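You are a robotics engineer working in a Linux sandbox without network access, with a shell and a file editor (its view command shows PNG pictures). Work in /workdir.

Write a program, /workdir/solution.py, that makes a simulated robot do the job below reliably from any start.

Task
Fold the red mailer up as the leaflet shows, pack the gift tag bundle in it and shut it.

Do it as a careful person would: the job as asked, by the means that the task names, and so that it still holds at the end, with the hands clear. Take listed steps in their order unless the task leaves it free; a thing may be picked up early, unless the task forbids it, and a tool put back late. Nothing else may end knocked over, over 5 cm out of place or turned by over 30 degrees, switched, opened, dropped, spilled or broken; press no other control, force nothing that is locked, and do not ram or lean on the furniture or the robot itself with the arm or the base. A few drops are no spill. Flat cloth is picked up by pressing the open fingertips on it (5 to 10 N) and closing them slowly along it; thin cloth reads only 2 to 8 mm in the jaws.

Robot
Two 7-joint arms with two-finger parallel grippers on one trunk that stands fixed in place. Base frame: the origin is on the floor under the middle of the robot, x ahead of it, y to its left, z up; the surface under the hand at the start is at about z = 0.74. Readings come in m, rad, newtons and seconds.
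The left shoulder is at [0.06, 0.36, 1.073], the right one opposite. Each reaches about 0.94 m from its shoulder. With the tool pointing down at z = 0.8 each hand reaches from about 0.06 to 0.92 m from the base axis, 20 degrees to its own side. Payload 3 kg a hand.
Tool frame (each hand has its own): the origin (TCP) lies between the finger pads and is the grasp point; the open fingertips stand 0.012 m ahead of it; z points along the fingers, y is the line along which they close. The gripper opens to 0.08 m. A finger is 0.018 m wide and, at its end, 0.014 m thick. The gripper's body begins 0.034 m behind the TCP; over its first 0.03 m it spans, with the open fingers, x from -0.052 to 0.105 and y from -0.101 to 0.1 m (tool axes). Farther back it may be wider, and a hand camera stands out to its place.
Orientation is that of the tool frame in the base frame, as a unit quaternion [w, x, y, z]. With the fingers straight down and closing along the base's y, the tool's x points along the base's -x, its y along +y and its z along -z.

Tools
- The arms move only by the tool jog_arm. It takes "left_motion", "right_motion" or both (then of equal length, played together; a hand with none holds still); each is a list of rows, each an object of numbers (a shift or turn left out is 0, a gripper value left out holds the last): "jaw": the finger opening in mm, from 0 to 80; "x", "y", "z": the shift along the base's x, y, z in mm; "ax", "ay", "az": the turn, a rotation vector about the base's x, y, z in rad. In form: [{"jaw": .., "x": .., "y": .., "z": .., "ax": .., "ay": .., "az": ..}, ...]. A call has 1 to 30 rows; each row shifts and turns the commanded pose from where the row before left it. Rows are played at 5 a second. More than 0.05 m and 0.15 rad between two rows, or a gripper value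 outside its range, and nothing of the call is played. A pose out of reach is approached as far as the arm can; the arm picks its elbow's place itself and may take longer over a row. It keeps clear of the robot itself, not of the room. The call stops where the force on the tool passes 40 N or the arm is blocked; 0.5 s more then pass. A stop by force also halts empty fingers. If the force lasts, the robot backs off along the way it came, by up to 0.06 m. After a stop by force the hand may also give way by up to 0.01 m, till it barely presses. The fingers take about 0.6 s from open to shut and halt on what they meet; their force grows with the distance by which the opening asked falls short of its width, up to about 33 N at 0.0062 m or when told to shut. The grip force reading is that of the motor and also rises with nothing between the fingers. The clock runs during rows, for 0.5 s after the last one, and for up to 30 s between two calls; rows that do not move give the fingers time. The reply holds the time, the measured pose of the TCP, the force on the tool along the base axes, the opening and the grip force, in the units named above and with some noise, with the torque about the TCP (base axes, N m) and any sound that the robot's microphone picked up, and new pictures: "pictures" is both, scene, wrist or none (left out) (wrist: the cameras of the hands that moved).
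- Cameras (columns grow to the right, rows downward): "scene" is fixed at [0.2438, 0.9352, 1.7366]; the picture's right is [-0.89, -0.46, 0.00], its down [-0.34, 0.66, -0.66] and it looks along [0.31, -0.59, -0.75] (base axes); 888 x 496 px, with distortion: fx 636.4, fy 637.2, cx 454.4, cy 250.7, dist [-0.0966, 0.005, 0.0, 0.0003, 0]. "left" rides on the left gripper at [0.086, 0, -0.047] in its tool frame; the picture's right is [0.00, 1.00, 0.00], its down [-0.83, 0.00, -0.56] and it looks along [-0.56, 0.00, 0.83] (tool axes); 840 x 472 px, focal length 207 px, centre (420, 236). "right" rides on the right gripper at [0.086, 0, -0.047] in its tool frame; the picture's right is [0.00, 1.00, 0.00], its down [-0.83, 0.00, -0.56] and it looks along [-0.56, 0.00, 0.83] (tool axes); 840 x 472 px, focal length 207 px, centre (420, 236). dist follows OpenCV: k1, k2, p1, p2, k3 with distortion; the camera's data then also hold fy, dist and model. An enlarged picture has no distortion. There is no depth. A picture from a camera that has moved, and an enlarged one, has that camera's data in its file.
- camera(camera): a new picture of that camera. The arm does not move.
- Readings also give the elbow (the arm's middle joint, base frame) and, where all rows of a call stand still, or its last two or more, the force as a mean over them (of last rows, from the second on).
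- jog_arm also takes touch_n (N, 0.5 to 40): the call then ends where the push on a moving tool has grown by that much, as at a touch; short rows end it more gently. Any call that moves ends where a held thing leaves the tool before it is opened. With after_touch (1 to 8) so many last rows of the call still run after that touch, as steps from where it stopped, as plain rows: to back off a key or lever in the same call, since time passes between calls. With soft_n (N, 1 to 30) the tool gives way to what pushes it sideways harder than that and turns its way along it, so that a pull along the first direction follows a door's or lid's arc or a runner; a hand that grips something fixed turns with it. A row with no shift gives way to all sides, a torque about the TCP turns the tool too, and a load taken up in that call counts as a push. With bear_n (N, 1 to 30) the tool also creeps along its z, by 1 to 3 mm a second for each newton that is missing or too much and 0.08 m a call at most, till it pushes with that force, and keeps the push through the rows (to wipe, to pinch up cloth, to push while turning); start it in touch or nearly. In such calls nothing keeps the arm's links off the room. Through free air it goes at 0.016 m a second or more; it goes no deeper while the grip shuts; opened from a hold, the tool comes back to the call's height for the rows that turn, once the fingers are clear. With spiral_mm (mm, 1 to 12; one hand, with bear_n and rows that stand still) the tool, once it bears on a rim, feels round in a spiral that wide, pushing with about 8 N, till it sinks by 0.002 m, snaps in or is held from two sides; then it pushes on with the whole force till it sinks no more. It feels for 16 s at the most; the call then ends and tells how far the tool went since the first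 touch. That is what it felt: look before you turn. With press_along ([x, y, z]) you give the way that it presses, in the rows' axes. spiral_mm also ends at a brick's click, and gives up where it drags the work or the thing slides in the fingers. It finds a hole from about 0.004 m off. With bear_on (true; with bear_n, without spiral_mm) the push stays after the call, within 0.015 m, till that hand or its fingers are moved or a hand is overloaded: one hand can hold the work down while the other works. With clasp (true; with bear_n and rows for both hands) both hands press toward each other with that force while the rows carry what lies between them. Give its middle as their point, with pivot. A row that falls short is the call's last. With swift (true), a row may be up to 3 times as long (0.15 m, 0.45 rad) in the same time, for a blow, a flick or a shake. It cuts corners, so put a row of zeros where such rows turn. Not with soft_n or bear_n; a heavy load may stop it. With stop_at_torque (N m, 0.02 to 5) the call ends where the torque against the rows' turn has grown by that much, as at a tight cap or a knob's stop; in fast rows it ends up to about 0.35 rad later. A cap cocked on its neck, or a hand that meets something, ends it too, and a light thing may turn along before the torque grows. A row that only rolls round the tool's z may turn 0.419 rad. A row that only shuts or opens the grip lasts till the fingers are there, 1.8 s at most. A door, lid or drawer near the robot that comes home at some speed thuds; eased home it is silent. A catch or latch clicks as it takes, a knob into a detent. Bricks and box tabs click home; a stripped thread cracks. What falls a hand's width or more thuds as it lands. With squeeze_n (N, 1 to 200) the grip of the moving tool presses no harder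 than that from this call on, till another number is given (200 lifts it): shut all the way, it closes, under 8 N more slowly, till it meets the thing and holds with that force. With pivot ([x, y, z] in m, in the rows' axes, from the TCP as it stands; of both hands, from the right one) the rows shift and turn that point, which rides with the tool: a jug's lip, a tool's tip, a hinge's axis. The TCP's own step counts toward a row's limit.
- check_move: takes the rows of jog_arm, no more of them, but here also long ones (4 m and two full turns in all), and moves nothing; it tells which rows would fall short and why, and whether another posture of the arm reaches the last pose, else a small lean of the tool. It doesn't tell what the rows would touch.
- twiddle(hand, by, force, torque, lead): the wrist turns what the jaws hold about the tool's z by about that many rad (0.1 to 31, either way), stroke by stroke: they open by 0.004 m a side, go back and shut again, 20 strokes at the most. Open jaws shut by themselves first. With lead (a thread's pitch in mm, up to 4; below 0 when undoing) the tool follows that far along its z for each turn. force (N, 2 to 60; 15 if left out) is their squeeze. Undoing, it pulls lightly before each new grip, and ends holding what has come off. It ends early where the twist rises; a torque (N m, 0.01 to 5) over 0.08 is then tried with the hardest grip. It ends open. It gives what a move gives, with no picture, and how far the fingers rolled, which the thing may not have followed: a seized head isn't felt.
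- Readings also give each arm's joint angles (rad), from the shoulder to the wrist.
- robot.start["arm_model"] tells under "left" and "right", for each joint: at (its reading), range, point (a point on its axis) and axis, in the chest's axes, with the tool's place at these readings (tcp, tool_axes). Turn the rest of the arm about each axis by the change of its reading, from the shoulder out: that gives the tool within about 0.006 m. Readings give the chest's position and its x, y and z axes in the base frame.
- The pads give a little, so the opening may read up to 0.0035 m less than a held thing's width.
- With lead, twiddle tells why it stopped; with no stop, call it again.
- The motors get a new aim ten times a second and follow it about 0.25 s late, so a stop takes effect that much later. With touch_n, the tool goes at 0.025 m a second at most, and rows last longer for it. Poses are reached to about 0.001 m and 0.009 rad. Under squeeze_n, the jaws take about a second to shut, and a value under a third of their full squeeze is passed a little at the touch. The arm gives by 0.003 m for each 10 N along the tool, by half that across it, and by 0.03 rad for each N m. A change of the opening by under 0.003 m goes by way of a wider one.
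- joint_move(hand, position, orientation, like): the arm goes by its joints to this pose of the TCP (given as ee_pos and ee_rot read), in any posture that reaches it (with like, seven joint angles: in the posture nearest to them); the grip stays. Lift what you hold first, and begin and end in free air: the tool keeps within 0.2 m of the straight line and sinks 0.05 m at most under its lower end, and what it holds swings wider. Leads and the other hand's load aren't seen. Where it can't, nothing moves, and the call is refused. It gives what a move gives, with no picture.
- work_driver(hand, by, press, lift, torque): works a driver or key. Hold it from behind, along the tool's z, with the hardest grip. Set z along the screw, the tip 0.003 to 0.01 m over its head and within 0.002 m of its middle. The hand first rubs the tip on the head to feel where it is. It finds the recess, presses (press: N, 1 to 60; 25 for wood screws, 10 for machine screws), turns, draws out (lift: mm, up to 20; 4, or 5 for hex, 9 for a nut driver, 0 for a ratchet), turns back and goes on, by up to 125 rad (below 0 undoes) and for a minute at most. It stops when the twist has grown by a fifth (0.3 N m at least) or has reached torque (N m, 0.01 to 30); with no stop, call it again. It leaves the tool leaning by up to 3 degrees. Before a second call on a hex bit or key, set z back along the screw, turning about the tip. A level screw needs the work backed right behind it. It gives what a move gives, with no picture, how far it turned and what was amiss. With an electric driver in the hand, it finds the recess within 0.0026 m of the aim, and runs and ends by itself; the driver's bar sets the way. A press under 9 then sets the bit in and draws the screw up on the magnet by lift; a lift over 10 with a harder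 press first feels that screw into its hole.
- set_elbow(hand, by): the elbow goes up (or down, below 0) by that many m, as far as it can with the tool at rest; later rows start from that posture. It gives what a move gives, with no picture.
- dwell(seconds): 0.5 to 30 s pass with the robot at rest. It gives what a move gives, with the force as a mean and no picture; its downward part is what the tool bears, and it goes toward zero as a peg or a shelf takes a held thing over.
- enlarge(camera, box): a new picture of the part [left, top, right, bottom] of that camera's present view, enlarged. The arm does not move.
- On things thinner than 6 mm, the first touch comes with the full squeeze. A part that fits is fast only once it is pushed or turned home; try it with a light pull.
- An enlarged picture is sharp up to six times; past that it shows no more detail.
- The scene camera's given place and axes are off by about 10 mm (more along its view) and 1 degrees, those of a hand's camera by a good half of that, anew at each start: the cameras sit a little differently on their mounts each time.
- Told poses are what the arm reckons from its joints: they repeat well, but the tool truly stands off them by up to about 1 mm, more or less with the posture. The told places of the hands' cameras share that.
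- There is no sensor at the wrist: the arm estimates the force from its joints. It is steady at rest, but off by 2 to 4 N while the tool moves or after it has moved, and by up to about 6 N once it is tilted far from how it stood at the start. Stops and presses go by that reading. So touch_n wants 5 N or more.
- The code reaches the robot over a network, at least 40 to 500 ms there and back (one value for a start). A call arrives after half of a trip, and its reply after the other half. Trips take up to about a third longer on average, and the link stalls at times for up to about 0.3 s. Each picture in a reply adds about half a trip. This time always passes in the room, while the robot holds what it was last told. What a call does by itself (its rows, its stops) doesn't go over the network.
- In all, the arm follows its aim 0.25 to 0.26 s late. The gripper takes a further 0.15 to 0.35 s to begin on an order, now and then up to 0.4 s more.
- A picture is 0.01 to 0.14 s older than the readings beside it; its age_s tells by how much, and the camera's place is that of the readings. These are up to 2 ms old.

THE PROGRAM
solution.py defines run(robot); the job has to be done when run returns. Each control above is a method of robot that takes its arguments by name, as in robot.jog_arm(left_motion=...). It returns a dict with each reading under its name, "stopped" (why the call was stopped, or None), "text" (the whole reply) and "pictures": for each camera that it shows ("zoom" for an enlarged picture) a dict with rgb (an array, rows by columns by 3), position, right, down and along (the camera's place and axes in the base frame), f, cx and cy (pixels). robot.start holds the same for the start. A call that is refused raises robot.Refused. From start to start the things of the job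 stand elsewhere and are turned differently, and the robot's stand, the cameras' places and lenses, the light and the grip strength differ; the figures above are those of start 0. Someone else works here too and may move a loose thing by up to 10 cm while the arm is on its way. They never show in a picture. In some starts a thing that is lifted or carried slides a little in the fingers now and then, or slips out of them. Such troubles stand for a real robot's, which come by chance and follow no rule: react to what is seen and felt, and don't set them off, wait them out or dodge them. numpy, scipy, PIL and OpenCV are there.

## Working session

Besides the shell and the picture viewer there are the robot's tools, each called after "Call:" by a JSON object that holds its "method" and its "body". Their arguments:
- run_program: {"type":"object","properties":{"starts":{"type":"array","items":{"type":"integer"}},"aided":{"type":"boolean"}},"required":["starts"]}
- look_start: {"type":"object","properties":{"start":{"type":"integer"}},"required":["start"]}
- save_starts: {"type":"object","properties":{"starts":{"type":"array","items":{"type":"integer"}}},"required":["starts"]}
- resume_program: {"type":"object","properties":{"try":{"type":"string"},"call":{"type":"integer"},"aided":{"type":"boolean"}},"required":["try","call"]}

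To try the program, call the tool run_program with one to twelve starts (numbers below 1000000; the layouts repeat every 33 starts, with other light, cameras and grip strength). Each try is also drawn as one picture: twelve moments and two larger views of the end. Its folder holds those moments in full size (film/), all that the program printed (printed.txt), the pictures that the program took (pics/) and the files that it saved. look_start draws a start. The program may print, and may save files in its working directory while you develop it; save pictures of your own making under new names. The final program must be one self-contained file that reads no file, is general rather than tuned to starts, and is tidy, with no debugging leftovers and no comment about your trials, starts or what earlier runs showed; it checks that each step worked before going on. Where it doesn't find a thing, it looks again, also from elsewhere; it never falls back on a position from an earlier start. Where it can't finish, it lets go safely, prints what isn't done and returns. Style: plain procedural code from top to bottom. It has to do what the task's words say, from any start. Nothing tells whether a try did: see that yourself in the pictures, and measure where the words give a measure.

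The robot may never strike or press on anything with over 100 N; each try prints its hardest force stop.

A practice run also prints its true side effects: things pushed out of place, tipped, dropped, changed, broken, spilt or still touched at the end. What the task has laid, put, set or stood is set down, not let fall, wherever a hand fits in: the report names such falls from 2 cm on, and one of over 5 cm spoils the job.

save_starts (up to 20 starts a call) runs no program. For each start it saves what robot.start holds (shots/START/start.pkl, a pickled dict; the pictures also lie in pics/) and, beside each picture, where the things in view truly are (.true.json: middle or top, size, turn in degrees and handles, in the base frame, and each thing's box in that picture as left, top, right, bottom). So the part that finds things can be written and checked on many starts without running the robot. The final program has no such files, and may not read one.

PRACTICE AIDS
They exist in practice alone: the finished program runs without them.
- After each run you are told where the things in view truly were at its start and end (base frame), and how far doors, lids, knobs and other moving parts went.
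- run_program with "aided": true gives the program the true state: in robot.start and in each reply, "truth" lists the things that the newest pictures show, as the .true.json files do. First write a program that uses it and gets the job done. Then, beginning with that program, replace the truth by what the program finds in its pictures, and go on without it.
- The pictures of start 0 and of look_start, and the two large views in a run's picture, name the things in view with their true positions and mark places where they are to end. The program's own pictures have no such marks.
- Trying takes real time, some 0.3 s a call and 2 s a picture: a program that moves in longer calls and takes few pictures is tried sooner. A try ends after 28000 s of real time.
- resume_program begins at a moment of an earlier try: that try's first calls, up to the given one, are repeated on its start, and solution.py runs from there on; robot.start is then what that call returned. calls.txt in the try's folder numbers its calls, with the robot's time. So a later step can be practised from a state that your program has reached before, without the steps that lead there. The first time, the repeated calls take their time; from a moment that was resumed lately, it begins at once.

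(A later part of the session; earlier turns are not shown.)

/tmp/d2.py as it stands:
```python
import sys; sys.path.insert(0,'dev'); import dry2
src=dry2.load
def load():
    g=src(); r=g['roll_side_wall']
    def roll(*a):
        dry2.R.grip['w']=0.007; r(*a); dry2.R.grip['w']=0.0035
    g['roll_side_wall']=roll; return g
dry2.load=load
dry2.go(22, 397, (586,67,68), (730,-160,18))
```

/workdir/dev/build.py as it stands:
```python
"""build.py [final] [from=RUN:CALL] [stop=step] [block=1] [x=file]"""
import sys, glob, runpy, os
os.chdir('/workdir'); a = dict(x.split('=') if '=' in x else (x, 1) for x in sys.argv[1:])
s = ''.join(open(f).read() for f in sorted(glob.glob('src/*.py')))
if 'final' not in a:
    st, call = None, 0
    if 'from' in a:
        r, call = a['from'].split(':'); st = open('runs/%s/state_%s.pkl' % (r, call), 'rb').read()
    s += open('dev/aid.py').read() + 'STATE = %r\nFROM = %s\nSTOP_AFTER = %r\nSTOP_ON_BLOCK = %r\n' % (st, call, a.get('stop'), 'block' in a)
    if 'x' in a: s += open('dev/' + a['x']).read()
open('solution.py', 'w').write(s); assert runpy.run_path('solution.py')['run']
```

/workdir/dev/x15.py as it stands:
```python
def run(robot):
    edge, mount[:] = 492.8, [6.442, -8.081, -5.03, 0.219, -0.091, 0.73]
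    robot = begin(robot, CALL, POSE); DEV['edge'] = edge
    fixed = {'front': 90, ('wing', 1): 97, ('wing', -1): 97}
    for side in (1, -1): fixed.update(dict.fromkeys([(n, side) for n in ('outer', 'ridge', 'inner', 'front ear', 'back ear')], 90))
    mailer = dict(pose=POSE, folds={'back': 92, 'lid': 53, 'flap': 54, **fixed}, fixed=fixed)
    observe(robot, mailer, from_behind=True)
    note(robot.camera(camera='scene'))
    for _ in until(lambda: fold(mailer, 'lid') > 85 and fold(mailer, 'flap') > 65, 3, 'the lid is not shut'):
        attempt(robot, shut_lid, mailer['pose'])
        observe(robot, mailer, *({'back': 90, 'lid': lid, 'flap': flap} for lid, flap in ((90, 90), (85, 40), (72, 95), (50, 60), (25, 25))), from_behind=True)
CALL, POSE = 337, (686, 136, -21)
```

Call:
{"method": "resume_program", "body": {"try": "080_start148", "call": 280, "aided": true}}

```text
start 148: the program ran to its end; ended at 706 s after 26 calls; force stops 0; side effects: none; picture: runs/089_start148/film.png
truly, at the start (base frame, m): red mailer middle [0.598, 0.052, 0.741], turned -79.0 degrees; gift tag bundle middle [0.737, -0.147, 0.751], turned 112.0 degrees; red mailer inside top [0.602, 0.052, 0.742], turned -79.0 degrees; red mailer left front ear middle [0.502, 0.142, 0.741], turned to -0.0 degrees (shut 90.0, open 0.0); red mailer left inner wall middle [0.567, 0.214, 0.741], turned to 0.0 degrees (shut 90.0, open 0.0); red mailer left wall top middle [0.572, 0.187, 0.741], turned to 0.0 degrees (shut 90.0, open 0.0); red mailer left outer wall middle [0.577, 0.161, 0.741], turned to -0.0 degrees (shut 90.0, open 0.0); red mailer front wall middle [0.521, 0.037, 0.741], turned to -0.0 degrees (shut 90.0, open 0.0); red mailer left back ear middle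 [0.653, 0.171, 0.741], turned to 0.0 degrees (shut 90.0, open 0.0); red mailer right inner wall middle [0.63, -0.11, 0.741], turned to 0.0 degrees (shut 90.0, open 0.0); red mailer right wall top middle [0.624, -0.084, 0.741], turned to 0.0 degrees (shut 90.0, open 0.0); red mailer right front ear middle [0.543, -0.068, 0.741], turned to -0.0 degrees (shut 90.0, open 0.0); red mailer right outer wall middle [0.619, -0.057, 0.741], turned to -0.0 degrees (shut 90.0, open 0.0); red mailer back wall middle [0.675, 0.067, 0.741], turned to -0.0 degrees (shut 90.0, open 0.0); red mailer left lid wing middle [0.735, 0.176, 0.741], turned to 0.0 degrees (shut 90.0, open 0.0); red mailer right back ear middle [0.694, -0.038, 0.741], turned to 0.0 degrees (shut 90.0, open 0.0)
truly, at the end (base frame, m): red mailer middle [0.659, 0.015, 0.741], turned 0.0 degrees; red mailer inside top [0.659, 0.019, 0.742], turned 0.0 degrees; reindeer hind leg middle [0.702, -0.54, 0.754], turned -90.0 degrees; lamp post middle [0.617, 0.805, 0.778], turned -90.0 degrees; brush tree middle [0.712, 0.785, 0.78], turned -90.0 degrees; reindeer foreleg middle [0.702, -0.597, 0.754], turned -90.0 degrees; red mailer front wall middle [0.658, -0.039, 0.766], turned to 89.3 degrees (shut 90.0, open 0.0); red mailer tuck flap middle [0.659, -0.037, 0.765], turned to 88.3 degrees (shut 90.0, open 0.0); brush tree middle [0.797, 0.775, 0.78], turned -90.0 degrees; ribbed rest middle [0.702, -0.625, 0.746], turned 0.0 degrees; red mailer lid middle [0.659, 0.015, 0.789], turned to 91.1 degrees (shut 90.0, open 0.0); red mailer left wall top middle [0.575, 0.015, 0.791], turned to 87.8 degrees (shut 90.0, open 0.0); reindeer hind leg middle [0.702, -0.654, 0.754], turned -90.0 degrees; red mailer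 left inner wall middle [0.578, 0.015, 0.767], turned to 91.4 degrees (shut 90.0, open 0.0); red mailer right wall top middle [0.742, 0.014, 0.791], turned to 89.2 degrees (shut 90.0, open 0.0); red mailer left outer wall middle [0.573, 0.015, 0.766], turned to 89.5 degrees (shut 90.0, open 0.0)
truly, parts that move: red mailer left front ear turns from 90 (shut) to 0 (open) degrees: -0 at the start, -0 to -0 on the way, -0 at the end; red mailer left inner wall turns from 90 (shut) to 0 (open) degrees: 0 at the start, 0 to 91.4 on the way, 91.4 at the end; red mailer left wall top turns from 90 (shut) to 0 (open) degrees: 0 at the start, 0 to 87.9 on the way, 87.8 at the end; red mailer left outer wall turns from 90 (shut) to 0 (open) degrees: -0 at the start, -0 to 89.5 on the way, 89.5 at the end; red mailer front wall turns from 90 (shut) to 0 (open) degrees: -0 at the start, -0 to 91.5 on the way, 89.3 at the end; red mailer left back ear turns from 90 (shut) to 0 (open) degrees: 0 at the start, 0 to 0 on the way, 0 at the end; red mailer right inner wall turns from 90 (shut) to 0 (open) degrees: 0 at the start, 0 to 90.1 on the way, 90 at the end; red mailer right wall top turns from 90 (shut) to 0 (open) degrees: 0 at the start, 0 to 89.5 on the way, 89.2 at the end
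```

```bash
cd /workdir && sed -i 's/shut_lid:\\(17\\|19\\|20\\|24\\|26\\) /shut_lid:\\(14\\|16\\|17\\|18\\|19\\|20\\|26\\) /; s/| cut/| sed "s\/ [lr]\\\\(iwa\\\\|owa\\\\|wat\\\\|be\\\\|fe\\\\)=\\\\(8[789]\\\\|9[012]\\\\)\/\/g" | cut/' dev/lid.sh; cat dev/lid.sh; bash dev/lid.sh
```

```text
d=$(ls -d /workdir/runs/*_start* | tail -1); echo $d; grep -v "shut_lid:\(14\|16\|17\|18\|19\|20\|26\) \|press_lid:4" $d/log.txt | sed 's/ [lr]lwi=\(9[6-9]\|10[0-3]\)//g; s/shut_lid/sl/; s/ t=[0-9]*//' | sed "s/ [lr]\\(iwa\\|owa\\|wat\\|be\\|fe\\)=\\(8[789]\\|9[012]\\)//g" | cut -c1-170
/workdir/runs/089_start148
* first #280 [655.1 16.8 -0.4] sh0.95 err[2.9 -2.8 0.4] back=85 lid=-1 | bwa=84 fwa=90
  sl:21 #290 L[1.1 43.4 56.3] f[1 -2 13] R[-0.0 -86.8 53.2] f[1 -1 2] | bwa=92 fwa=90 l=88 tf=7 [3 -3 1] y0 t0
  sl:22 #291 L[1.1 45.3 56.1] f[-0 2 13] R[0.0 -53.5 83.1] f[2 -5 1] | bwa=92 fwa=92 l=53 tf=102 [4 -2 1] y0 t0
  sl:24 #292 L[1.1 45.2 55.9] f[0 1 12] R[-0.5 -54.7 62.0] f[1 -2 3] | bwa=92 fwa=92 l=61 tf=110 [4 -2 1] y0 t0
  sl:25 #293 L[1.2 44.8 54.1] f[2 3 18] R[-0.5 -54.5 61.2] f[1 -4 1] | bwa=92 fwa=92 l=68 tf=113 [4 -2 1] y0 t0
  sl:27 #295 L[0.9 96.3 105.5] f[0 -1 -1] R[0.7 -75.3 100.3] f[0 -1 -1] | bwa=92 fwa=92 l=69 tf=104 [4 -3 1] y0 t0
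  press_lid:5 #298 L[0.9 96.3 105.6] f[1 -1 -1] R[-1.2 -33.6 63.2] f[-0 -1 -1] | bwa=91 fwa=89 l=91 tf=88 [4 -2 1] y0 t0
* seen #306 [655.9 16.2 -1.1] sh0.99 err[3.1 -1.2 1.1] back=91 lid=89 flap=75 | fwa=89 l=91 tf=88
```

```bash
cd /workdir && sed -i 's/^CALL, POSE = .*/CALL, POSE = 304, (655.9, 58.8, -2)/' dev/x15.py; python dev/build.py x=x15.py
```

```text
(no output)
```

Call:
{"method": "resume_program", "body": {"try": "080_start148", "call": 304, "aided": true}}

```text
start 148: the program ran to its end; ended at 771 s after 31 calls; force stops 0; side effects: none; picture: runs/090_start148/film.png
truly, at the start (base frame, m): red mailer middle [0.598, 0.052, 0.741], turned -79.0 degrees; gift tag bundle middle [0.737, -0.147, 0.751], turned 112.0 degrees; red mailer inside top [0.602, 0.052, 0.742], turned -79.0 degrees; red mailer left front ear middle [0.502, 0.142, 0.741], turned to -0.0 degrees (shut 90.0, open 0.0); red mailer left inner wall middle [0.567, 0.214, 0.741], turned to 0.0 degrees (shut 90.0, open 0.0); red mailer left wall top middle [0.572, 0.187, 0.741], turned to 0.0 degrees (shut 90.0, open 0.0); red mailer left outer wall middle [0.577, 0.161, 0.741], turned to -0.0 degrees (shut 90.0, open 0.0); red mailer front wall middle [0.521, 0.037, 0.741], turned to -0.0 degrees (shut 90.0, open 0.0); red mailer left back ear middle [0.653, 0.171, 0.741], turned to 0.0 degrees (shut 90.0, open 0.0); red mailer right inner wall middle [0.63, -0.11, 0.741], turned to 0.0 degrees (shut 90.0, open 0.0); red mailer right wall top middle [0.624, -0.084, 0.741], turned to 0.0 degrees (shut 90.0, open 0.0); red mailer right front ear middle [0.543, -0.068, 0.741], turned to -0.0 degrees (shut 90.0, open 0.0); red mailer right outer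 wall middle [0.619, -0.057, 0.741], turned to -0.0 degrees (shut 90.0, open 0.0); red mailer back wall middle [0.675, 0.067, 0.741], turned to -0.0 degrees (shut 90.0, open 0.0); red mailer left lid wing middle [0.735, 0.176, 0.741], turned to 0.0 degrees (shut 90.0, open 0.0); red mailer right back ear middle [0.694, -0.038, 0.741], turned to 0.0 degrees (shut 90.0, open 0.0)
truly, at the end (base frame, m): red mailer middle [0.658, 0.057, 0.741], turned -2.0 degrees; red mailer inside top [0.658, 0.061, 0.742], turned -2.0 degrees; reindeer hind leg middle [0.702, -0.54, 0.754], turned -90.0 degrees; lamp post middle [0.617, 0.805, 0.778], turned -90.0 degrees; brush tree middle [0.712, 0.785, 0.78], turned -90.0 degrees; reindeer foreleg middle [0.702, -0.597, 0.754], turned -90.0 degrees; brush tree middle [0.797, 0.775, 0.78], turned -90.0 degrees; ribbed rest middle [0.702, -0.625, 0.746], turned 0.0 degrees; red mailer front wall middle [0.656, 0.003, 0.766], turned to 89.3 degrees (shut 90.0, open 0.0); red mailer tuck flap middle [0.656, 0.005, 0.765], turned to 88.4 degrees (shut 90.0, open 0.0); reindeer hind leg middle [0.702, -0.654, 0.754], turned -90.0 degrees; red mailer lid middle [0.658, 0.057, 0.789], turned to 91.1 degrees (shut 90.0, open 0.0); little snowman middle [0.597, 0.895, 0.77], turned -90.0 degrees; red mailer left wall top middle [0.574, 0.06, 0.791], turned to 87.8 degrees (shut 90.0, open 0.0); red mailer right wall top middle [0.741, 0.054, 0.791], turned to 89.2 degrees (shut 90.0, open 0.0); red mailer left inner wall middle [0.577, 0.06, 0.767], turned to 91.4 degrees (shut 90.0, open 0.0)
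truly, parts that move: red mailer left front ear turns from 90 (shut) to 0 (open) degrees: -0 at the start, -0 to -0 on the way, -0 at the end; red mailer left inner wall turns from 90 (shut) to 0 (open) degrees: 0 at the start, 0 to 91.4 on the way, 91.4 at the end; red mailer left wall top turns from 90 (shut) to 0 (open) degrees: 0 at the start, 0 to 87.8 on the way, 87.8 at the end; red mailer left outer wall turns from 90 (shut) to 0 (open) degrees: -0 at the start, -0 to 89.5 on the way, 89.5 at the end; red mailer front wall turns from 90 (shut) to 0 (open) degrees: -0 at the start, -0 to 91.5 on the way, 89.3 at the end; red mailer left back ear turns from 90 (shut) to 0 (open) degrees: 0 at the start, 0 to 0 on the way, 0 at the end; red mailer right inner wall turns from 90 (shut) to 0 (open) degrees: 0 at the start, 0 to 90 on the way, 90 at the end; red mailer right wall top turns from 90 (shut) to 0 (open) degrees: 0 at the start, 0 to 89.2 on the way, 89.2 at the end
```

```bash
cd /workdir && bash dev/lid.sh; sed -i 's/^OFF = .*/OFF = (-3, -9, 3)/' dev/x13.py; python dev/build.py x=x13.py
```

```text
/workdir/runs/090_start148
* seen #309 [656.3 58.3 -2.1] sh0.96 err[1.8 -1.2 1.1] back=91 lid=54 flap=54 | fwa=92 l=54 tf=54
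  sl:21 #318 L[-0.5 45.0 56.5] f[1 -1 14] R[-0.9 -87.0 53.4] f[0 -1 1] | bwa=92 fwa=92 l=73 tf=53 [2 -1 1] y0 t0
  sl:22 #319 L[-0.7 46.0 56.1] f[0 1 13] R[-1.0 -52.5 83.7] f[0 -4 -0] | bwa=92 fwa=92 l=50 tf=103 [2 -1 1] y0 t0
  sl:24 #320 L[-0.7 45.6 55.8] f[1 0 13] R[-1.0 -54.6 62.2] f[1 -3 2] | bwa=92 fwa=92 l=62 tf=110 [2 -1 1] y0 t0
  sl:25 #321 L[-0.6 45.4 54.2] f[1 2 18] R[-0.9 -54.9 61.9] f[2 -4 2] | bwa=92 fwa=92 l=68 tf=111 [2 -1 1] y0 t0
  sl:27 #323 L[-0.4 97.3 105.8] f[0 -0 -1] R[-0.5 -75.1 99.7] f[1 0 1] | bwa=92 fwa=92 l=71 tf=104 [2 -2 1] y0 t0
  press_lid:5 #326 L[-0.4 97.1 105.8] f[-1 -1 -1] R[-0.6 -32.3 63.4] f[2 -2 -1] | bwa=91 fwa=89 l=91 tf=88 [2 -1 1] y0 t0
* seen #335 [655.3 57.8 -2.8] sh0.97 err[2.7 -0.6 0.8] back=92 lid=88 flap=75 | fwa=89 l=91 tf=88
```

Call:
{"method": "resume_program", "body": {"try": "080_start148", "call": 280, "aided": true}}

```text
start 148: the program ran to its end; ended at 707 s after 26 calls; force stops 0; side effects: none; picture: runs/091_start148/film.png
truly, at the start (base frame, m): red mailer middle [0.598, 0.052, 0.741], turned -79.0 degrees; gift tag bundle middle [0.737, -0.147, 0.751], turned 112.0 degrees; red mailer inside top [0.602, 0.052, 0.742], turned -79.0 degrees; red mailer left front ear middle [0.502, 0.142, 0.741], turned to -0.0 degrees (shut 90.0, open 0.0); red mailer left inner wall middle [0.567, 0.214, 0.741], turned to 0.0 degrees (shut 90.0, open 0.0); red mailer left wall top middle [0.572, 0.187, 0.741], turned to 0.0 degrees (shut 90.0, open 0.0); red mailer left outer wall middle [0.577, 0.161, 0.741], turned to -0.0 degrees (shut 90.0, open 0.0); red mailer front wall middle [0.521, 0.037, 0.741], turned to -0.0 degrees (shut 90.0, open 0.0); red mailer left back ear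 middle [0.653, 0.171, 0.741], turned to 0.0 degrees (shut 90.0, open 0.0); red mailer right inner wall middle [0.63, -0.11, 0.741], turned to 0.0 degrees (shut 90.0, open 0.0); red mailer right wall top middle [0.624, -0.084, 0.741], turned to 0.0 degrees (shut 90.0, open 0.0); red mailer right front ear middle [0.543, -0.068, 0.741], turned to -0.0 degrees (shut 90.0, open 0.0); red mailer right outer wall middle [0.619, -0.057, 0.741], turned to -0.0 degrees (shut 90.0, open 0.0); red mailer back wall middle [0.675, 0.067, 0.741], turned to -0.0 degrees (shut 90.0, open 0.0); red mailer left lid wing middle [0.735, 0.176, 0.741], turned to 0.0 degrees (shut 90.0, open 0.0); red mailer right back ear middle [0.694, -0.038, 0.741], turned to 0.0 degrees (shut 90.0, open 0.0)
truly, at the end (base frame, m): red mailer middle [0.659, 0.008, 0.741], turned 2.0 degrees; red mailer inside top [0.659, 0.012, 0.742], turned 2.0 degrees; reindeer hind leg middle [0.702, -0.54, 0.754], turned -90.0 degrees; lamp post middle [0.617, 0.805, 0.778], turned -90.0 degrees; red mailer front wall middle [0.661, -0.046, 0.766], turned to 89.7 degrees (shut 90.0, open 0.0); brush tree middle [0.712, 0.785, 0.78], turned -90.0 degrees; reindeer foreleg middle [0.702, -0.597, 0.754], turned -90.0 degrees; red mailer tuck flap middle [0.661, -0.044, 0.765], turned to 88.0 degrees (shut 90.0, open 0.0); brush tree middle [0.797, 0.775, 0.78], turned -90.0 degrees; ribbed rest middle [0.702, -0.625, 0.746], turned 0.0 degrees; red mailer left wall top middle [0.575, 0.004, 0.791], turned to 87.8 degrees (shut 90.0, open 0.0); red mailer lid middle [0.659, 0.008, 0.789], turned to 91.5 degrees (shut 90.0, open 0.0); red mailer left inner wall middle [0.578, 0.004, 0.767], turned to 91.4 degrees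 (shut 90.0, open 0.0); reindeer hind leg middle [0.702, -0.654, 0.754], turned -90.0 degrees; red mailer left outer wall middle [0.573, 0.004, 0.766], turned to 89.5 degrees (shut 90.0, open 0.0); red mailer right wall top middle [0.743, 0.011, 0.791], turned to 89.3 degrees (shut 90.0, open 0.0)
truly, parts that move: red mailer left front ear turns from 90 (shut) to 0 (open) degrees: -0 at the start, -0 to -0 on the way, -0 at the end; red mailer left inner wall turns from 90 (shut) to 0 (open) degrees: 0 at the start, 0 to 91.4 on the way, 91.4 at the end; red mailer left wall top turns from 90 (shut) to 0 (open) degrees: 0 at the start, 0 to 87.9 on the way, 87.8 at the end; red mailer left outer wall turns from 90 (shut) to 0 (open) degrees: -0 at the start, -0 to 89.5 on the way, 89.5 at the end; red mailer front wall turns from 90 (shut) to 0 (open) degrees: -0 at the start, -0 to 91.5 on the way, 89.7 at the end; red mailer left back ear turns from 90 (shut) to 0 (open) degrees: 0 at the start, 0 to 0 on the way, 0 at the end; red mailer right inner wall turns from 90 (shut) to 0 (open) degrees: 0 at the start, 0 to 90.1 on the way, 89.9 at the end; red mailer right wall top turns from 90 (shut) to 0 (open) degrees: 0 at the start, 0 to 89.5 on the way, 89.3 at the end
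```

```bash
cd /workdir && bash dev/lid.sh
```

```text
/workdir/runs/091_start148
* first #280 [655.1 16.8 -0.4] sh0.95 err[2.9 -2.8 0.4] back=85 lid=-1 | bwa=84 fwa=90
  sl:21 #290 L[-4.9 33.7 57.4] f[1 -4 17] R[1.4 -95.6 53.2] f[1 -0 1] | bwa=92 fwa=90 l=88 tf=7 [4 -10 1] y3 t0
  sl:22 #291 L[-4.9 35.6 57.9] f[-0 -0 17] R[-0.2 -62.6 83.6] f[1 -3 0] | bwa=92 fwa=92 l=54 tf=98 [4 -10 2] y3 t1
  sl:24 #292 L[-4.7 35.4 57.4] f[1 -0 16] R[-0.7 -63.7 62.2] f[1 -2 2] | bwa=92 fwa=92 l=61 tf=108 [4 -9 1] y3 t0
  sl:25 #293 L[-4.8 34.8 54.7] f[1 2 20] R[-0.1 -63.8 61.7] f[1 -4 1] | bwa=92 fwa=92 l=68 tf=109 [4 -9 1] y3 t0
  sl:27 #295 L[-8.3 86.3 106.0] f[0 -0 -1] R[1.2 -83.2 100.2] f[0 -2 -1] | bwa=92 fwa=92 l=69 tf=104 [4 -10 1] y3 t0
  press_lid:5 #298 L[-8.3 86.6 105.7] f[1 -1 -1] R[-1.0 -43.4 62.5] f[-0 -2 -2] | bwa=91 fwa=90 l=92 tf=88 [4 -9 1] y2 t0
* seen #306 [656.2 8.8 1.7] sh0.96 err[2.8 -0.9 0.3] back=91 lid=89 flap=89 | fwa=90 l=92 tf=88
```

```bash
cd /workdir && python dev/build.py final && python /tmp/d2.py 2>&1 | tail -2 && cp solution.py dev/solution_092.py && cp -r src dev/src_092 && diff dev/solution_080.py solution.py
```

```text
The mailer is folded, packed and shut.
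t=685 calls 305
733c733
<                  'right': [front(-135, 42, 40), front(-70, 42, 40), front(-56, 42, 40)]}, step=20)
---
>                  'right': [front(-135, 42, 40), front(-66, 42, 40), front(-52, 42, 40)]}, step=20)
741,742c741,742
<                            front(-51, 72), front(-47, 79)]}, step=4)
<     move(robot, {'right': [front(-44, 77), front(-44, 77), front(-46, 66)]}, step=3)
---
>                            front(-51, 72), front(-48, 80), front(-44, 88)]}, step=4)
>     move(robot, {'right': [front(-42, 86), front(-42, 86), front(-44, 77), front(-46, 66)]}, step=3)
1001a1002
>     carry_to(robot, mailer, station('lid', edge), edge, 30, 40, 12)
1003d1003
<         carry_to(robot, mailer, station('lid', edge), edge, 30, 40, 12)
```

Call:
{"method": "run_program", "body": {"starts": [181,154,155,156,157,159,160,161,163,164,165,166]}}

```text
start 181: the program ran to its end; ended at 732 s after 304 calls; force stops 1, the hardest at 40 N; side effects: none; picture: runs/092_start181/film.png
truly, at the start (base frame, m): red mailer middle [0.598, 0.052, 0.741], turned -79.0 degrees; gift tag bundle middle [0.737, -0.147, 0.751], turned 112.0 degrees; red mailer inside top [0.602, 0.052, 0.742], turned -79.0 degrees; red mailer left wall top middle [0.572, 0.187, 0.741], turned to 0.0 degrees (shut 90.0, open 0.0); red mailer left outer wall middle [0.577, 0.161, 0.741], turned to -0.0 degrees (shut 90.0, open 0.0); red mailer left inner wall middle [0.567, 0.214, 0.741], turned to 0.0 degrees (shut 90.0, open 0.0); red mailer left back ear middle [0.653, 0.171, 0.741], turned to 0.0 degrees (shut 90.0, open 0.0); red mailer left front ear middle [0.502, 0.142, 0.741], turned to -0.0 degrees (shut 90.0, open 0.0); red mailer right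 front ear middle [0.543, -0.068, 0.741], turned to -0.0 degrees (shut 90.0, open 0.0); red mailer right inner wall middle [0.63, -0.11, 0.741], turned to 0.0 degrees (shut 90.0, open 0.0); red mailer right wall top middle [0.624, -0.084, 0.741], turned to 0.0 degrees (shut 90.0, open 0.0); red mailer back wall middle [0.675, 0.067, 0.741], turned to -0.0 degrees (shut 90.0, open 0.0); red mailer front wall middle [0.521, 0.037, 0.741], turned to -0.0 degrees (shut 90.0, open 0.0); red mailer left lid wing middle [0.735, 0.176, 0.741], turned to 0.0 degrees (shut 90.0, open 0.0); red mailer right outer wall middle [0.619, -0.057, 0.741], turned to -0.0 degrees (shut 90.0, open 0.0); red mailer lid middle [0.751, 0.081, 0.741], turned to -0.0 degrees (shut 90.0, open 0.0)
truly, at the end (base frame, m): red mailer middle [0.662, 0.013, 0.741], turned -1.0 degrees; gift tag bundle middle [0.663, 0.016, 0.753], turned -90.0 degrees; red mailer inside top [0.662, 0.017, 0.742], turned -1.0 degrees; reindeer hind leg middle [0.702, -0.54, 0.754], turned -90.0 degrees; lamp post middle [0.617, 0.805, 0.778], turned -90.0 degrees; brush tree middle [0.712, 0.785, 0.78], turned -90.0 degrees; reindeer foreleg middle [0.702, -0.597, 0.754], turned -90.0 degrees; red mailer front wall middle [0.661, -0.04, 0.766], turned to 89.4 degrees (shut 90.0, open 0.0); red mailer tuck flap middle [0.662, -0.038, 0.765], turned to 88.3 degrees (shut 90.0, open 0.0); brush tree middle [0.797, 0.775, 0.78], turned -90.0 degrees; red mailer left front ear middle [0.578, -0.016, 0.765], turned to 89.5 degrees (shut 90.0, open 0.0); ribbed rest middle [0.702, -0.625, 0.746], turned 0.0 degrees; red mailer lid middle [0.662, 0.014, 0.789], turned to 91.2 degrees (shut 90.0, open 0.0); red mailer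 right front ear middle [0.745, -0.018, 0.765], turned to 89.5 degrees (shut 90.0, open 0.0); red mailer left wall top middle [0.578, 0.015, 0.791], turned to 92.3 degrees (shut 90.0, open 0.0); reindeer hind leg middle [0.702, -0.654, 0.754], turned -90.0 degrees
truly, parts that move: red mailer left wall top turns from 90 (shut) to 0 (open) degrees: 0 at the start, 0 to 100.5 on the way, 92.3 at the end; red mailer left outer wall turns from 90 (shut) to 0 (open) degrees: -0 at the start, -0 to 90.5 on the way, 89.5 at the end; red mailer left inner wall turns from 90 (shut) to 0 (open) degrees: 0 at the start, 0 to 105.9 on the way, 86.9 at the end; red mailer left back ear turns from 90 (shut) to 0 (open) degrees: 0 at the start, -27.5 to 148.2 on the way, 89.5 at the end; red mailer left front ear turns from 90 (shut) to 0 (open) degrees: -0 at the start, -55.1 to 160.8 on the way, 89.5 at the end; red mailer right front ear turns from 90 (shut) to 0 (open) degrees: -0 at the start, -55.1 to 157.3 on the way, 89.5 at the end; red mailer right inner wall turns from 90 (shut) to 0 (open) degrees: 0 at the start, 0 to 97.9 on the way, 91.4 at the end; red mailer right wall top turns from 90 (shut) to 0 (open) degrees: 0 at the start, 0 to 102.4 on the way, 87.7 at the end
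The mailer is folded, packed and shut.

start 154: the program ran to its end; ended at 870 s after 372 calls; force stops 1, the hardest at 40 N; side effects: none; picture: runs/092_start154/film.png
truly, at the start (base frame, m): red mailer middle [0.586, 0.067, 0.741], turned 68.0 degrees; gift tag bundle middle [0.73, -0.16, 0.751], turned -162.0 degrees; red mailer inside top [0.583, 0.068, 0.742], turned 68.0 degrees; red mailer right back ear middle [0.555, 0.194, 0.741], turned to 0.0 degrees (shut 90.0, open 0.0); red mailer right outer wall middle [0.628, 0.169, 0.741], turned to -0.0 degrees (shut 90.0, open 0.0); red mailer right wall top middle [0.638, 0.195, 0.741], turned to 0.0 degrees (shut 90.0, open 0.0); red mailer right inner wall middle [0.648, 0.22, 0.741], turned to 0.0 degrees (shut 90.0, open 0.0); red mailer right lid wing middle [0.476, 0.215, 0.741], turned to 0.0 degrees (shut 90.0, open 0.0); red mailer back wall middle [0.513, 0.096, 0.741], turned to -0.0 degrees (shut 90.0, open 0.0); red mailer right front ear middle [0.698, 0.136, 0.741], turned to -0.0 degrees (shut 90.0, open 0.0); red mailer lid middle [0.442, 0.125, 0.741], turned to -0.0 degrees (shut 90.0, open 0.0); red mailer left inner wall middle [0.524, -0.087, 0.741], turned to 0.0 degrees (shut 90.0, open 0.0); red mailer front wall middle [0.659, 0.037, 0.741], turned to 0.0 degrees (shut 90.0, open 0.0); red mailer left wall top middle [0.534, -0.062, 0.741], turned to 0.0 degrees (shut 90.0, open 0.0); red mailer tuck flap middle [0.373, 0.153, 0.741], turned to -0.0 degrees (shut 90.0, open 0.0); red mailer left outer wall middle [0.545, -0.036, 0.741], turned to -0.0 degrees (shut 90.0, open 0.0)
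truly, at the end (base frame, m): red mailer middle [0.566, 0.02, 0.741], turned -1.0 degrees; gift tag bundle middle [0.565, 0.022, 0.753], turned -91.0 degrees; red mailer inside top [0.566, 0.024, 0.742], turned -1.0 degrees; reindeer hind leg middle [0.602, -0.539, 0.754], turned -90.0 degrees; brush tree middle [0.612, 0.785, 0.78], turned -90.0 degrees; brush tree middle [0.697, 0.775, 0.78], turned -90.0 degrees; reindeer foreleg middle [0.602, -0.597, 0.754], turned -90.0 degrees; lamp post middle [0.517, 0.805, 0.778], turned -90.0 degrees; red mailer front wall middle [0.565, -0.034, 0.766], turned to 89.5 degrees (shut 90.0, open 0.0); red mailer tuck flap middle [0.565, -0.032, 0.765], turned to 88.1 degrees (shut 90.0, open 0.0); ribbed rest middle [0.602, -0.625, 0.746], turned 0.0 degrees; red mailer right front ear middle [0.649, -0.011, 0.765], turned to 89.5 degrees (shut 90.0, open 0.0); reindeer hind leg middle [0.602, -0.653, 0.754], turned -90.0 degrees; red mailer right wall top middle [0.649, 0.019, 0.791], turned to 88.1 degrees (shut 90.0, open 0.0); red mailer lid middle [0.566, 0.02, 0.789], turned to 91.3 degrees (shut 90.0, open 0.0); red mailer right lid wing middle [0.639, 0.018, 0.771], turned to 102.4 degrees (shut 90.0, open 0.0)
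truly, parts that move: red mailer right back ear turns from 90 (shut) to 0 (open) degrees: 0 at the start, -12.6 to 152.1 on the way, 89.5 at the end; red mailer right outer wall turns from 90 (shut) to 0 (open) degrees: -0 at the start, -0 to 90.5 on the way, 89.5 at the end; red mailer right wall top turns from 90 (shut) to 0 (open) degrees: 0 at the start, 0 to 102.4 on the way, 88.1 at the end; red mailer right inner wall turns from 90 (shut) to 0 (open) degrees: 0 at the start, 0 to 102 on the way, 91.1 at the end; red mailer right lid wing turns from 90 (shut) to 0 (open) degrees: 0 at the start, -1.1 to 172 on the way, 102.4 at the end; red mailer back wall turns from 90 (shut) to 0 (open) degrees: -0 at the start, -0.1 to 153.8 on the way, 90.9 at the end; red mailer right front ear turns from 90 (shut) to 0 (open) degrees: -0 at the start, -71.6 to 161 on the way, 89.5 at the end; red mailer lid turns from 90 (shut) to 0 (open) degrees: -0 at the start, -41.1 to 91.3 on the way, 91.3 at the end
The mailer is folded, packed and shut.

start 155: the program ran to its end; ended at 729 s after 311 calls; force stops 0; side effects: none; picture: runs/092_start155/film.png
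truly, at the start (base frame, m): red mailer middle [0.644, -0.004, 0.741], turned -49.0 degrees; gift tag bundle middle [0.845, -0.224, 0.751], turned 98.0 degrees; red mailer inside top [0.647, -0.001, 0.742], turned -49.0 degrees; red mailer left lid wing middle [0.7, 0.172, 0.741], turned to 0.0 degrees (shut 90.0, open 0.0); red mailer left back ear middle [0.632, 0.127, 0.741], turned to 0.0 degrees (shut 90.0, open 0.0); red mailer left inner wall middle [0.535, 0.121, 0.741], turned to 0.0 degrees (shut 90.0, open 0.0); red mailer left wall top middle [0.553, 0.101, 0.741], turned to 0.0 degrees (shut 90.0, open 0.0); red mailer left outer wall middle [0.571, 0.08, 0.741], turned to -0.0 degrees (shut 90.0, open 0.0); red mailer lid middle [0.761, 0.099, 0.741], turned to -0.0 degrees (shut 90.0, open 0.0); red mailer back wall middle [0.703, 0.048, 0.741], turned to -0.0 degrees (shut 90.0, open 0.0); red mailer tuck flap middle [0.817, 0.147, 0.741], turned to -0.0 degrees (shut 90.0, open 0.0); red mailer left front ear middle [0.516, 0.026, 0.741], turned to -0.0 degrees (shut 90.0, open 0.0); red mailer right lid wing middle [0.826, 0.028, 0.741], turned to 0.0 degrees (shut 90.0, open 0.0); red mailer front wall middle [0.585, -0.055, 0.741], turned to 0.0 degrees (shut 90.0, open 0.0); red mailer right back ear middle [0.772, -0.034, 0.741], turned to 0.0 degrees (shut 90.0, open 0.0); red mailer right outer wall middle [0.717, -0.087, 0.741], turned to -0.0 degrees (shut 90.0, open 0.0)
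truly, at the end (base frame, m): red mailer middle [0.662, 0.013, 0.741], turned 0.0 degrees; gift tag bundle middle [0.662, 0.014, 0.753], turned -91.0 degrees; red mailer inside top [0.662, 0.017, 0.742], turned 0.0 degrees; reindeer hind leg middle [0.702, -0.54, 0.754], turned -90.0 degrees; lamp post middle [0.617, 0.805, 0.778], turned -90.0 degrees; brush tree middle [0.712, 0.785, 0.78], turned -90.0 degrees; reindeer foreleg middle [0.702, -0.597, 0.754], turned -90.0 degrees; red mailer front wall middle [0.662, -0.04, 0.766], turned to 89.3 degrees (shut 90.0, open 0.0); red mailer tuck flap middle [0.662, -0.038, 0.765], turned to 88.4 degrees (shut 90.0, open 0.0); brush tree middle [0.797, 0.775, 0.78], turned -90.0 degrees; red mailer left front ear middle [0.578, -0.017, 0.765], turned to 89.5 degrees (shut 90.0, open 0.0); ribbed rest middle [0.702, -0.625, 0.746], turned 0.0 degrees; red mailer lid middle [0.662, 0.013, 0.789], turned to 91.1 degrees (shut 90.0, open 0.0); red mailer left wall top middle [0.578, 0.014, 0.791], turned to 88.2 degrees (shut 90.0, open 0.0); red mailer right front ear middle [0.746, -0.018, 0.765], turned to 89.5 degrees (shut 90.0, open 0.0); reindeer hind leg middle [0.702, -0.654, 0.754], turned -90.0 degrees
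truly, parts that move: red mailer left lid wing turns from 90 (shut) to 0 (open) degrees: 0 at the start, 0 to 172 on the way, 99.4 at the end; red mailer left back ear turns from 90 (shut) to 0 (open) degrees: 0 at the start, -27.6 to 149 on the way, 89.5 at the end; red mailer left inner wall turns from 90 (shut) to 0 (open) degrees: 0 at the start, 0 to 106.2 on the way, 91 at the end; red mailer left wall top turns from 90 (shut) to 0 (open) degrees: 0 at the start, 0 to 101.1 on the way, 88.2 at the end; red mailer left outer wall turns from 90 (shut) to 0 (open) degrees: -0 at the start, -0 to 90.5 on the way, 89.5 at the end; red mailer lid turns from 90 (shut) to 0 (open) degrees: -0 at the start, -41.9 to 91.1 on the way, 91.1 at the end; red mailer back wall turns from 90 (shut) to 0 (open) degrees: -0 at the start, -0 to 152.9 on the way, 91.1 at the end; red mailer tuck flap turns from 90 (shut) to 0 (open) degrees: -0 at the start, -0.6 to 112.7 on the way, 88.4 at the end
The mailer is folded, packed and shut.

start 156: the program ran to its end; ended at 822 s after 361 calls; force stops 0; side effects: none; picture: runs/092_start156/film.png
truly, at the start (base frame, m): red mailer middle [0.675, 0.006, 0.741], turned 16.0 degrees; gift tag bundle middle [0.714, -0.203, 0.751], turned 148.0 degrees; red mailer inside top [0.674, 0.01, 0.742], turned 16.0 degrees; red mailer left lid wing middle [0.539, 0.132, 0.741], turned to 0.0 degrees (shut 90.0, open 0.0); red mailer tuck flap middle [0.612, 0.228, 0.741], turned to -0.0 degrees (shut 90.0, open 0.0); red mailer lid middle [0.632, 0.156, 0.741], turned to -0.0 degrees (shut 90.0, open 0.0); red mailer left back ear middle [0.552, 0.051, 0.741], turned to 0.0 degrees (shut 90.0, open 0.0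); red mailer back wall middle [0.653, 0.082, 0.741], turned to -0.0 degrees (shut 90.0, open 0.0); red mailer right lid wing middle [0.724, 0.185, 0.741], turned to 0.0 degrees (shut 90.0, open 0.0); red mailer left outer wall middle [0.569, -0.024, 0.741], turned to -0.0 degrees (shut 90.0, open 0.0); red mailer left wall top middle [0.542, -0.032, 0.741], turned to 0.0 degrees (shut 90.0, open 0.0); red mailer left front ear middle [0.594, -0.097, 0.741], turned to -0.0 degrees (shut 90.0, open 0.0); red mailer right back ear middle [0.756, 0.11, 0.741], turned to 0.0 degrees (shut 90.0, open 0.0); red mailer left inner wall middle [0.516, -0.039, 0.741], turned to 0.0 degrees (shut 90.0, open 0.0); red mailer right outer wall middle [0.782, 0.037, 0.741], turned to -0.0 degrees (shut 90.0, open 0.0); red mailer front wall middle [0.697, -0.069, 0.741], turned to 0.0 degrees (shut 90.0, open 0.0)
truly, at the end (base frame, m): red mailer middle [0.612, 0.017, 0.741], turned 0.0 degrees; gift tag bundle middle [0.613, 0.018, 0.753], turned -91.0 degrees; red mailer inside top [0.612, 0.021, 0.742], turned 0.0 degrees; brush tree middle [0.662, 0.685, 0.78], turned -90.0 degrees; lamp post middle [0.567, 0.705, 0.778], turned -90.0 degrees; brush tree middle [0.747, 0.675, 0.78], turned -90.0 degrees; little snowman middle [0.547, 0.795, 0.77], turned -90.0 degrees; red mailer front wall middle [0.612, -0.037, 0.766], turned to 89.2 degrees (shut 90.0, open 0.0); red mailer tuck flap middle [0.613, -0.035, 0.765], turned to 88.4 degrees (shut 90.0, open 0.0); reindeer hind leg middle [0.652, -0.64, 0.754], turned -90.0 degrees; red mailer right front ear middle [0.696, -0.014, 0.765], turned to 89.5 degrees (shut 90.0, open 0.0); red mailer left front ear middle [0.529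, -0.014, 0.765], turned to 89.5 degrees (shut 90.0, open 0.0); red mailer lid middle [0.612, 0.017, 0.789], turned to 91.1 degrees (shut 90.0, open 0.0); red mailer right wall top middle [0.696, 0.017, 0.791], turned to 90.5 degrees (shut 90.0, open 0.0); red mailer right lid wing middle [0.687, 0.015, 0.771], turned to 99.8 degrees (shut 90.0, open 0.0); red mailer left wall top middle [0.529, 0.017, 0.791], turned to 88.7 degrees (shut 90.0, open 0.0)
truly, parts that move: red mailer left lid wing turns from 90 (shut) to 0 (open) degrees: 0 at the start, 0 to 172 on the way, 100.4 at the end; red mailer tuck flap turns from 90 (shut) to 0 (open) degrees: -0 at the start, -0.2 to 108.1 on the way, 88.4 at the end; red mailer lid turns from 90 (shut) to 0 (open) degrees: -0 at the start, -43 to 91.1 on the way, 91.1 at the end; red mailer left back ear turns from 90 (shut) to 0 (open) degrees: 0 at the start, -27.6 to 150.5 on the way, 89.5 at the end; red mailer back wall turns from 90 (shut) to 0 (open) degrees: -0 at the start, -0.1 to 152.9 on the way, 91.2 at the end; red mailer right lid wing turns from 90 (shut) to 0 (open) degrees: 0 at the start, -0.3 to 172 on the way, 99.8 at the end; red mailer left outer wall turns from 90 (shut) to 0 (open) degrees: -0 at the start, -0 to 90.5 on the way, 89.5 at the end; red mailer left wall top turns from 90 (shut) to 0 (open) degrees: 0 at the start, -0.1 to 88.9 on the way, 88.7 at the end
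The mailer is folded, packed and shut.

start 157: the program ran to its end; ended at 836 s after 347 calls; force stops 0; side effects: none; picture: runs/092_start157/film.png
truly, at the start (base frame, m): red mailer middle [0.552, 0.117, 0.741], turned 114.0 degrees; gift tag bundle middle [0.713, -0.109, 0.751], turned 83.0 degrees; red mailer inside top [0.549, 0.115, 0.742], turned 114.0 degrees; red mailer right wall top middle [0.495, 0.243, 0.741], turned to 0.0 degrees (shut 90.0, open 0.0); red mailer right inner wall middle [0.484, 0.267, 0.741], turned to 0.0 degrees (shut 90.0, open 0.0); red mailer right outer wall middle [0.507, 0.218, 0.741], turned to -0.0 degrees (shut 90.0, open 0.0); red mailer right back ear middle [0.438, 0.182, 0.741], turned to 0.0 degrees (shut 90.0, open 0.0); red mailer left inner wall middle [0.621, -0.034, 0.741], turned to 0.0 degrees (shut 90.0, open 0.0); red mailer left back ear middle [0.526, -0.012, 0.741], turned to 0.0 degrees (shut 90.0, open 0.0); red mailer left wall top middle [0.61, -0.009, 0.741], turned to 0.0 degrees (shut 90.0, open 0.0); red mailer right front ear middle [0.579, 0.246, 0.741], turned to -0.0 degrees (shut 90.0, open 0.0); red mailer left outer wall middle [0.598, 0.016, 0.741], turned to -0.0 degrees (shut 90.0, open 0.0); red mailer left lid wing middle [0.448, -0.036, 0.741], turned to 0.0 degrees (shut 90.0, open 0.0); red mailer right lid wing middle [0.369, 0.139, 0.741], turned to 0.0 degrees (shut 90.0, open 0.0); red mailer back wall middle [0.481, 0.084, 0.741], turned to -0.0 degrees (shut 90.0, open 0.0); red mailer front wall middle [0.624, 0.149, 0.741], turned to 0.0 degrees (shut 90.0, open 0.0)
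truly, at the end (base frame, m): red mailer middle [0.516, 0.017, 0.741], turned -1.0 degrees; gift tag bundle middle [0.519, 0.018, 0.753], turned 90.0 degrees; red mailer inside top [0.516, 0.021, 0.742], turned -1.0 degrees; reindeer hind leg middle [0.552, -0.439, 0.754], turned -90.0 degrees; reindeer foreleg middle [0.552, -0.497, 0.754], turned -90.0 degrees; ribbed rest middle [0.552, -0.525, 0.746], turned 0.0 degrees; reindeer hind leg middle [0.552, -0.553, 0.754], turned -90.0 degrees; reindeer foreleg middle [0.552, -0.611, 0.754], turned -90.0 degrees; red mailer front wall middle [0.516, -0.037, 0.766], turned to 90.2 degrees (shut 90.0, open 0.0); red mailer tuck flap middle [0.516, -0.035, 0.765], turned to 87.3 degrees (shut 90.0, open 0.0); red mailer right front ear middle [0.599, -0.014, 0.764], turned to 89.5 degrees (shut 90.0, open 0.0); red mailer right wall top middle [0.6, 0.016, 0.791], turned to 87.5 degrees (shut 90.0, open 0.0); red mailer right lid wing middle [0.591, 0.016, 0.771], turned to 99.6 degrees (shut 90.0, open 0.0); red mailer right outer wall middle [0.602, 0.016, 0.766], turned to 89.5 degrees (shut 90.0, open 0.0); red mailer right inner wall middle [0.597, 0.016, 0.767], turned to 91.7 degrees (shut 90.0, open 0.0); red mailer lid middle [0.516, 0.018, 0.789], turned to 92.1 degrees (shut 90.0, open 0.0)
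truly, parts that move: red mailer right wall top turns from 90 (shut) to 0 (open) degrees: 0 at the start, -0.4 to 94.4 on the way, 87.5 at the end; red mailer right inner wall turns from 90 (shut) to 0 (open) degrees: 0 at the start, -0.6 to 102.5 on the way, 91.7 at the end; red mailer right outer wall turns from 90 (shut) to 0 (open) degrees: -0 at the start, -0 to 90.5 on the way, 89.5 at the end; red mailer right back ear turns from 90 (shut) to 0 (open) degrees: 0 at the start, -12.1 to 151.5 on the way, 89.5 at the end; red mailer left inner wall turns from 90 (shut) to 0 (open) degrees: 0 at the start, 0 to 102.7 on the way, 92.2 at the end; red mailer left back ear turns from 90 (shut) to 0 (open) degrees: 0 at the start, -29.4 to 148.6 on the way, 89.5 at the end; red mailer left wall top turns from 90 (shut) to 0 (open) degrees: 0 at the start, -0.1 to 88.5 on the way, 87 at the end; red mailer right front ear turns from 90 (shut) to 0 (open) degrees: -0 at the start, -69.2 to 160.4 on the way, 89.5 at the end
The mailer is folded, packed and shut.

start 159: the program ran to its end; ended at 709 s after 300 calls; force stops 0; side effects: none; picture: runs/092_start159/film.png
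truly, at the start (base frame, m): red mailer middle [0.623, -0.002, 0.741], turned -93.0 degrees; gift tag bundle middle [0.718, -0.264, 0.751], turned -164.0 degrees; red mailer inside top [0.627, -0.002, 0.742], turned -93.0 degrees; red mailer left inner wall middle [0.632, 0.163, 0.741], turned to 0.0 degrees (shut 90.0, open 0.0); red mailer left wall top middle [0.63, 0.136, 0.741], turned to 0.0 degrees (shut 90.0, open 0.0); red mailer left outer wall middle [0.629, 0.109, 0.741], turned to -0.0 degrees (shut 90.0, open 0.0); red mailer left front ear middle [0.552, 0.108, 0.741], turned to -0.0 degrees (shut 90.0, open 0.0); red mailer right inner wall middle [0.615, -0.167, 0.741], turned to 0.0 degrees (shut 90.0, open 0.0); red mailer right wall top middle [0.617, -0.14, 0.741], turned to 0.0 degrees (shut 90.0, open 0.0); red mailer left back ear middle [0.706, 0.101, 0.741], turned to 0.0 degrees (shut 90.0, open 0.0); red mailer right outer wall middle [0.618, -0.113, 0.741], turned to -0.0 degrees (shut 90.0, open 0.0); red mailer right front ear middle [0.541, -0.104, 0.741], turned to -0.0 degrees (shut 90.0, open 0.0); red mailer right back ear middle [0.695, -0.112, 0.741], turned to 0.0 degrees (shut 90.0, open 0.0); red mailer front wall middle [0.545, 0.002, 0.741], turned to 0.0 degrees (shut 90.0, open 0.0); red mailer left lid wing middle [0.786, 0.086, 0.741], turned to 0.0 degrees (shut 90.0, open 0.0); red mailer back wall middle [0.702, -0.006, 0.741], turned to -0.0 degrees (shut 90.0, open 0.0)
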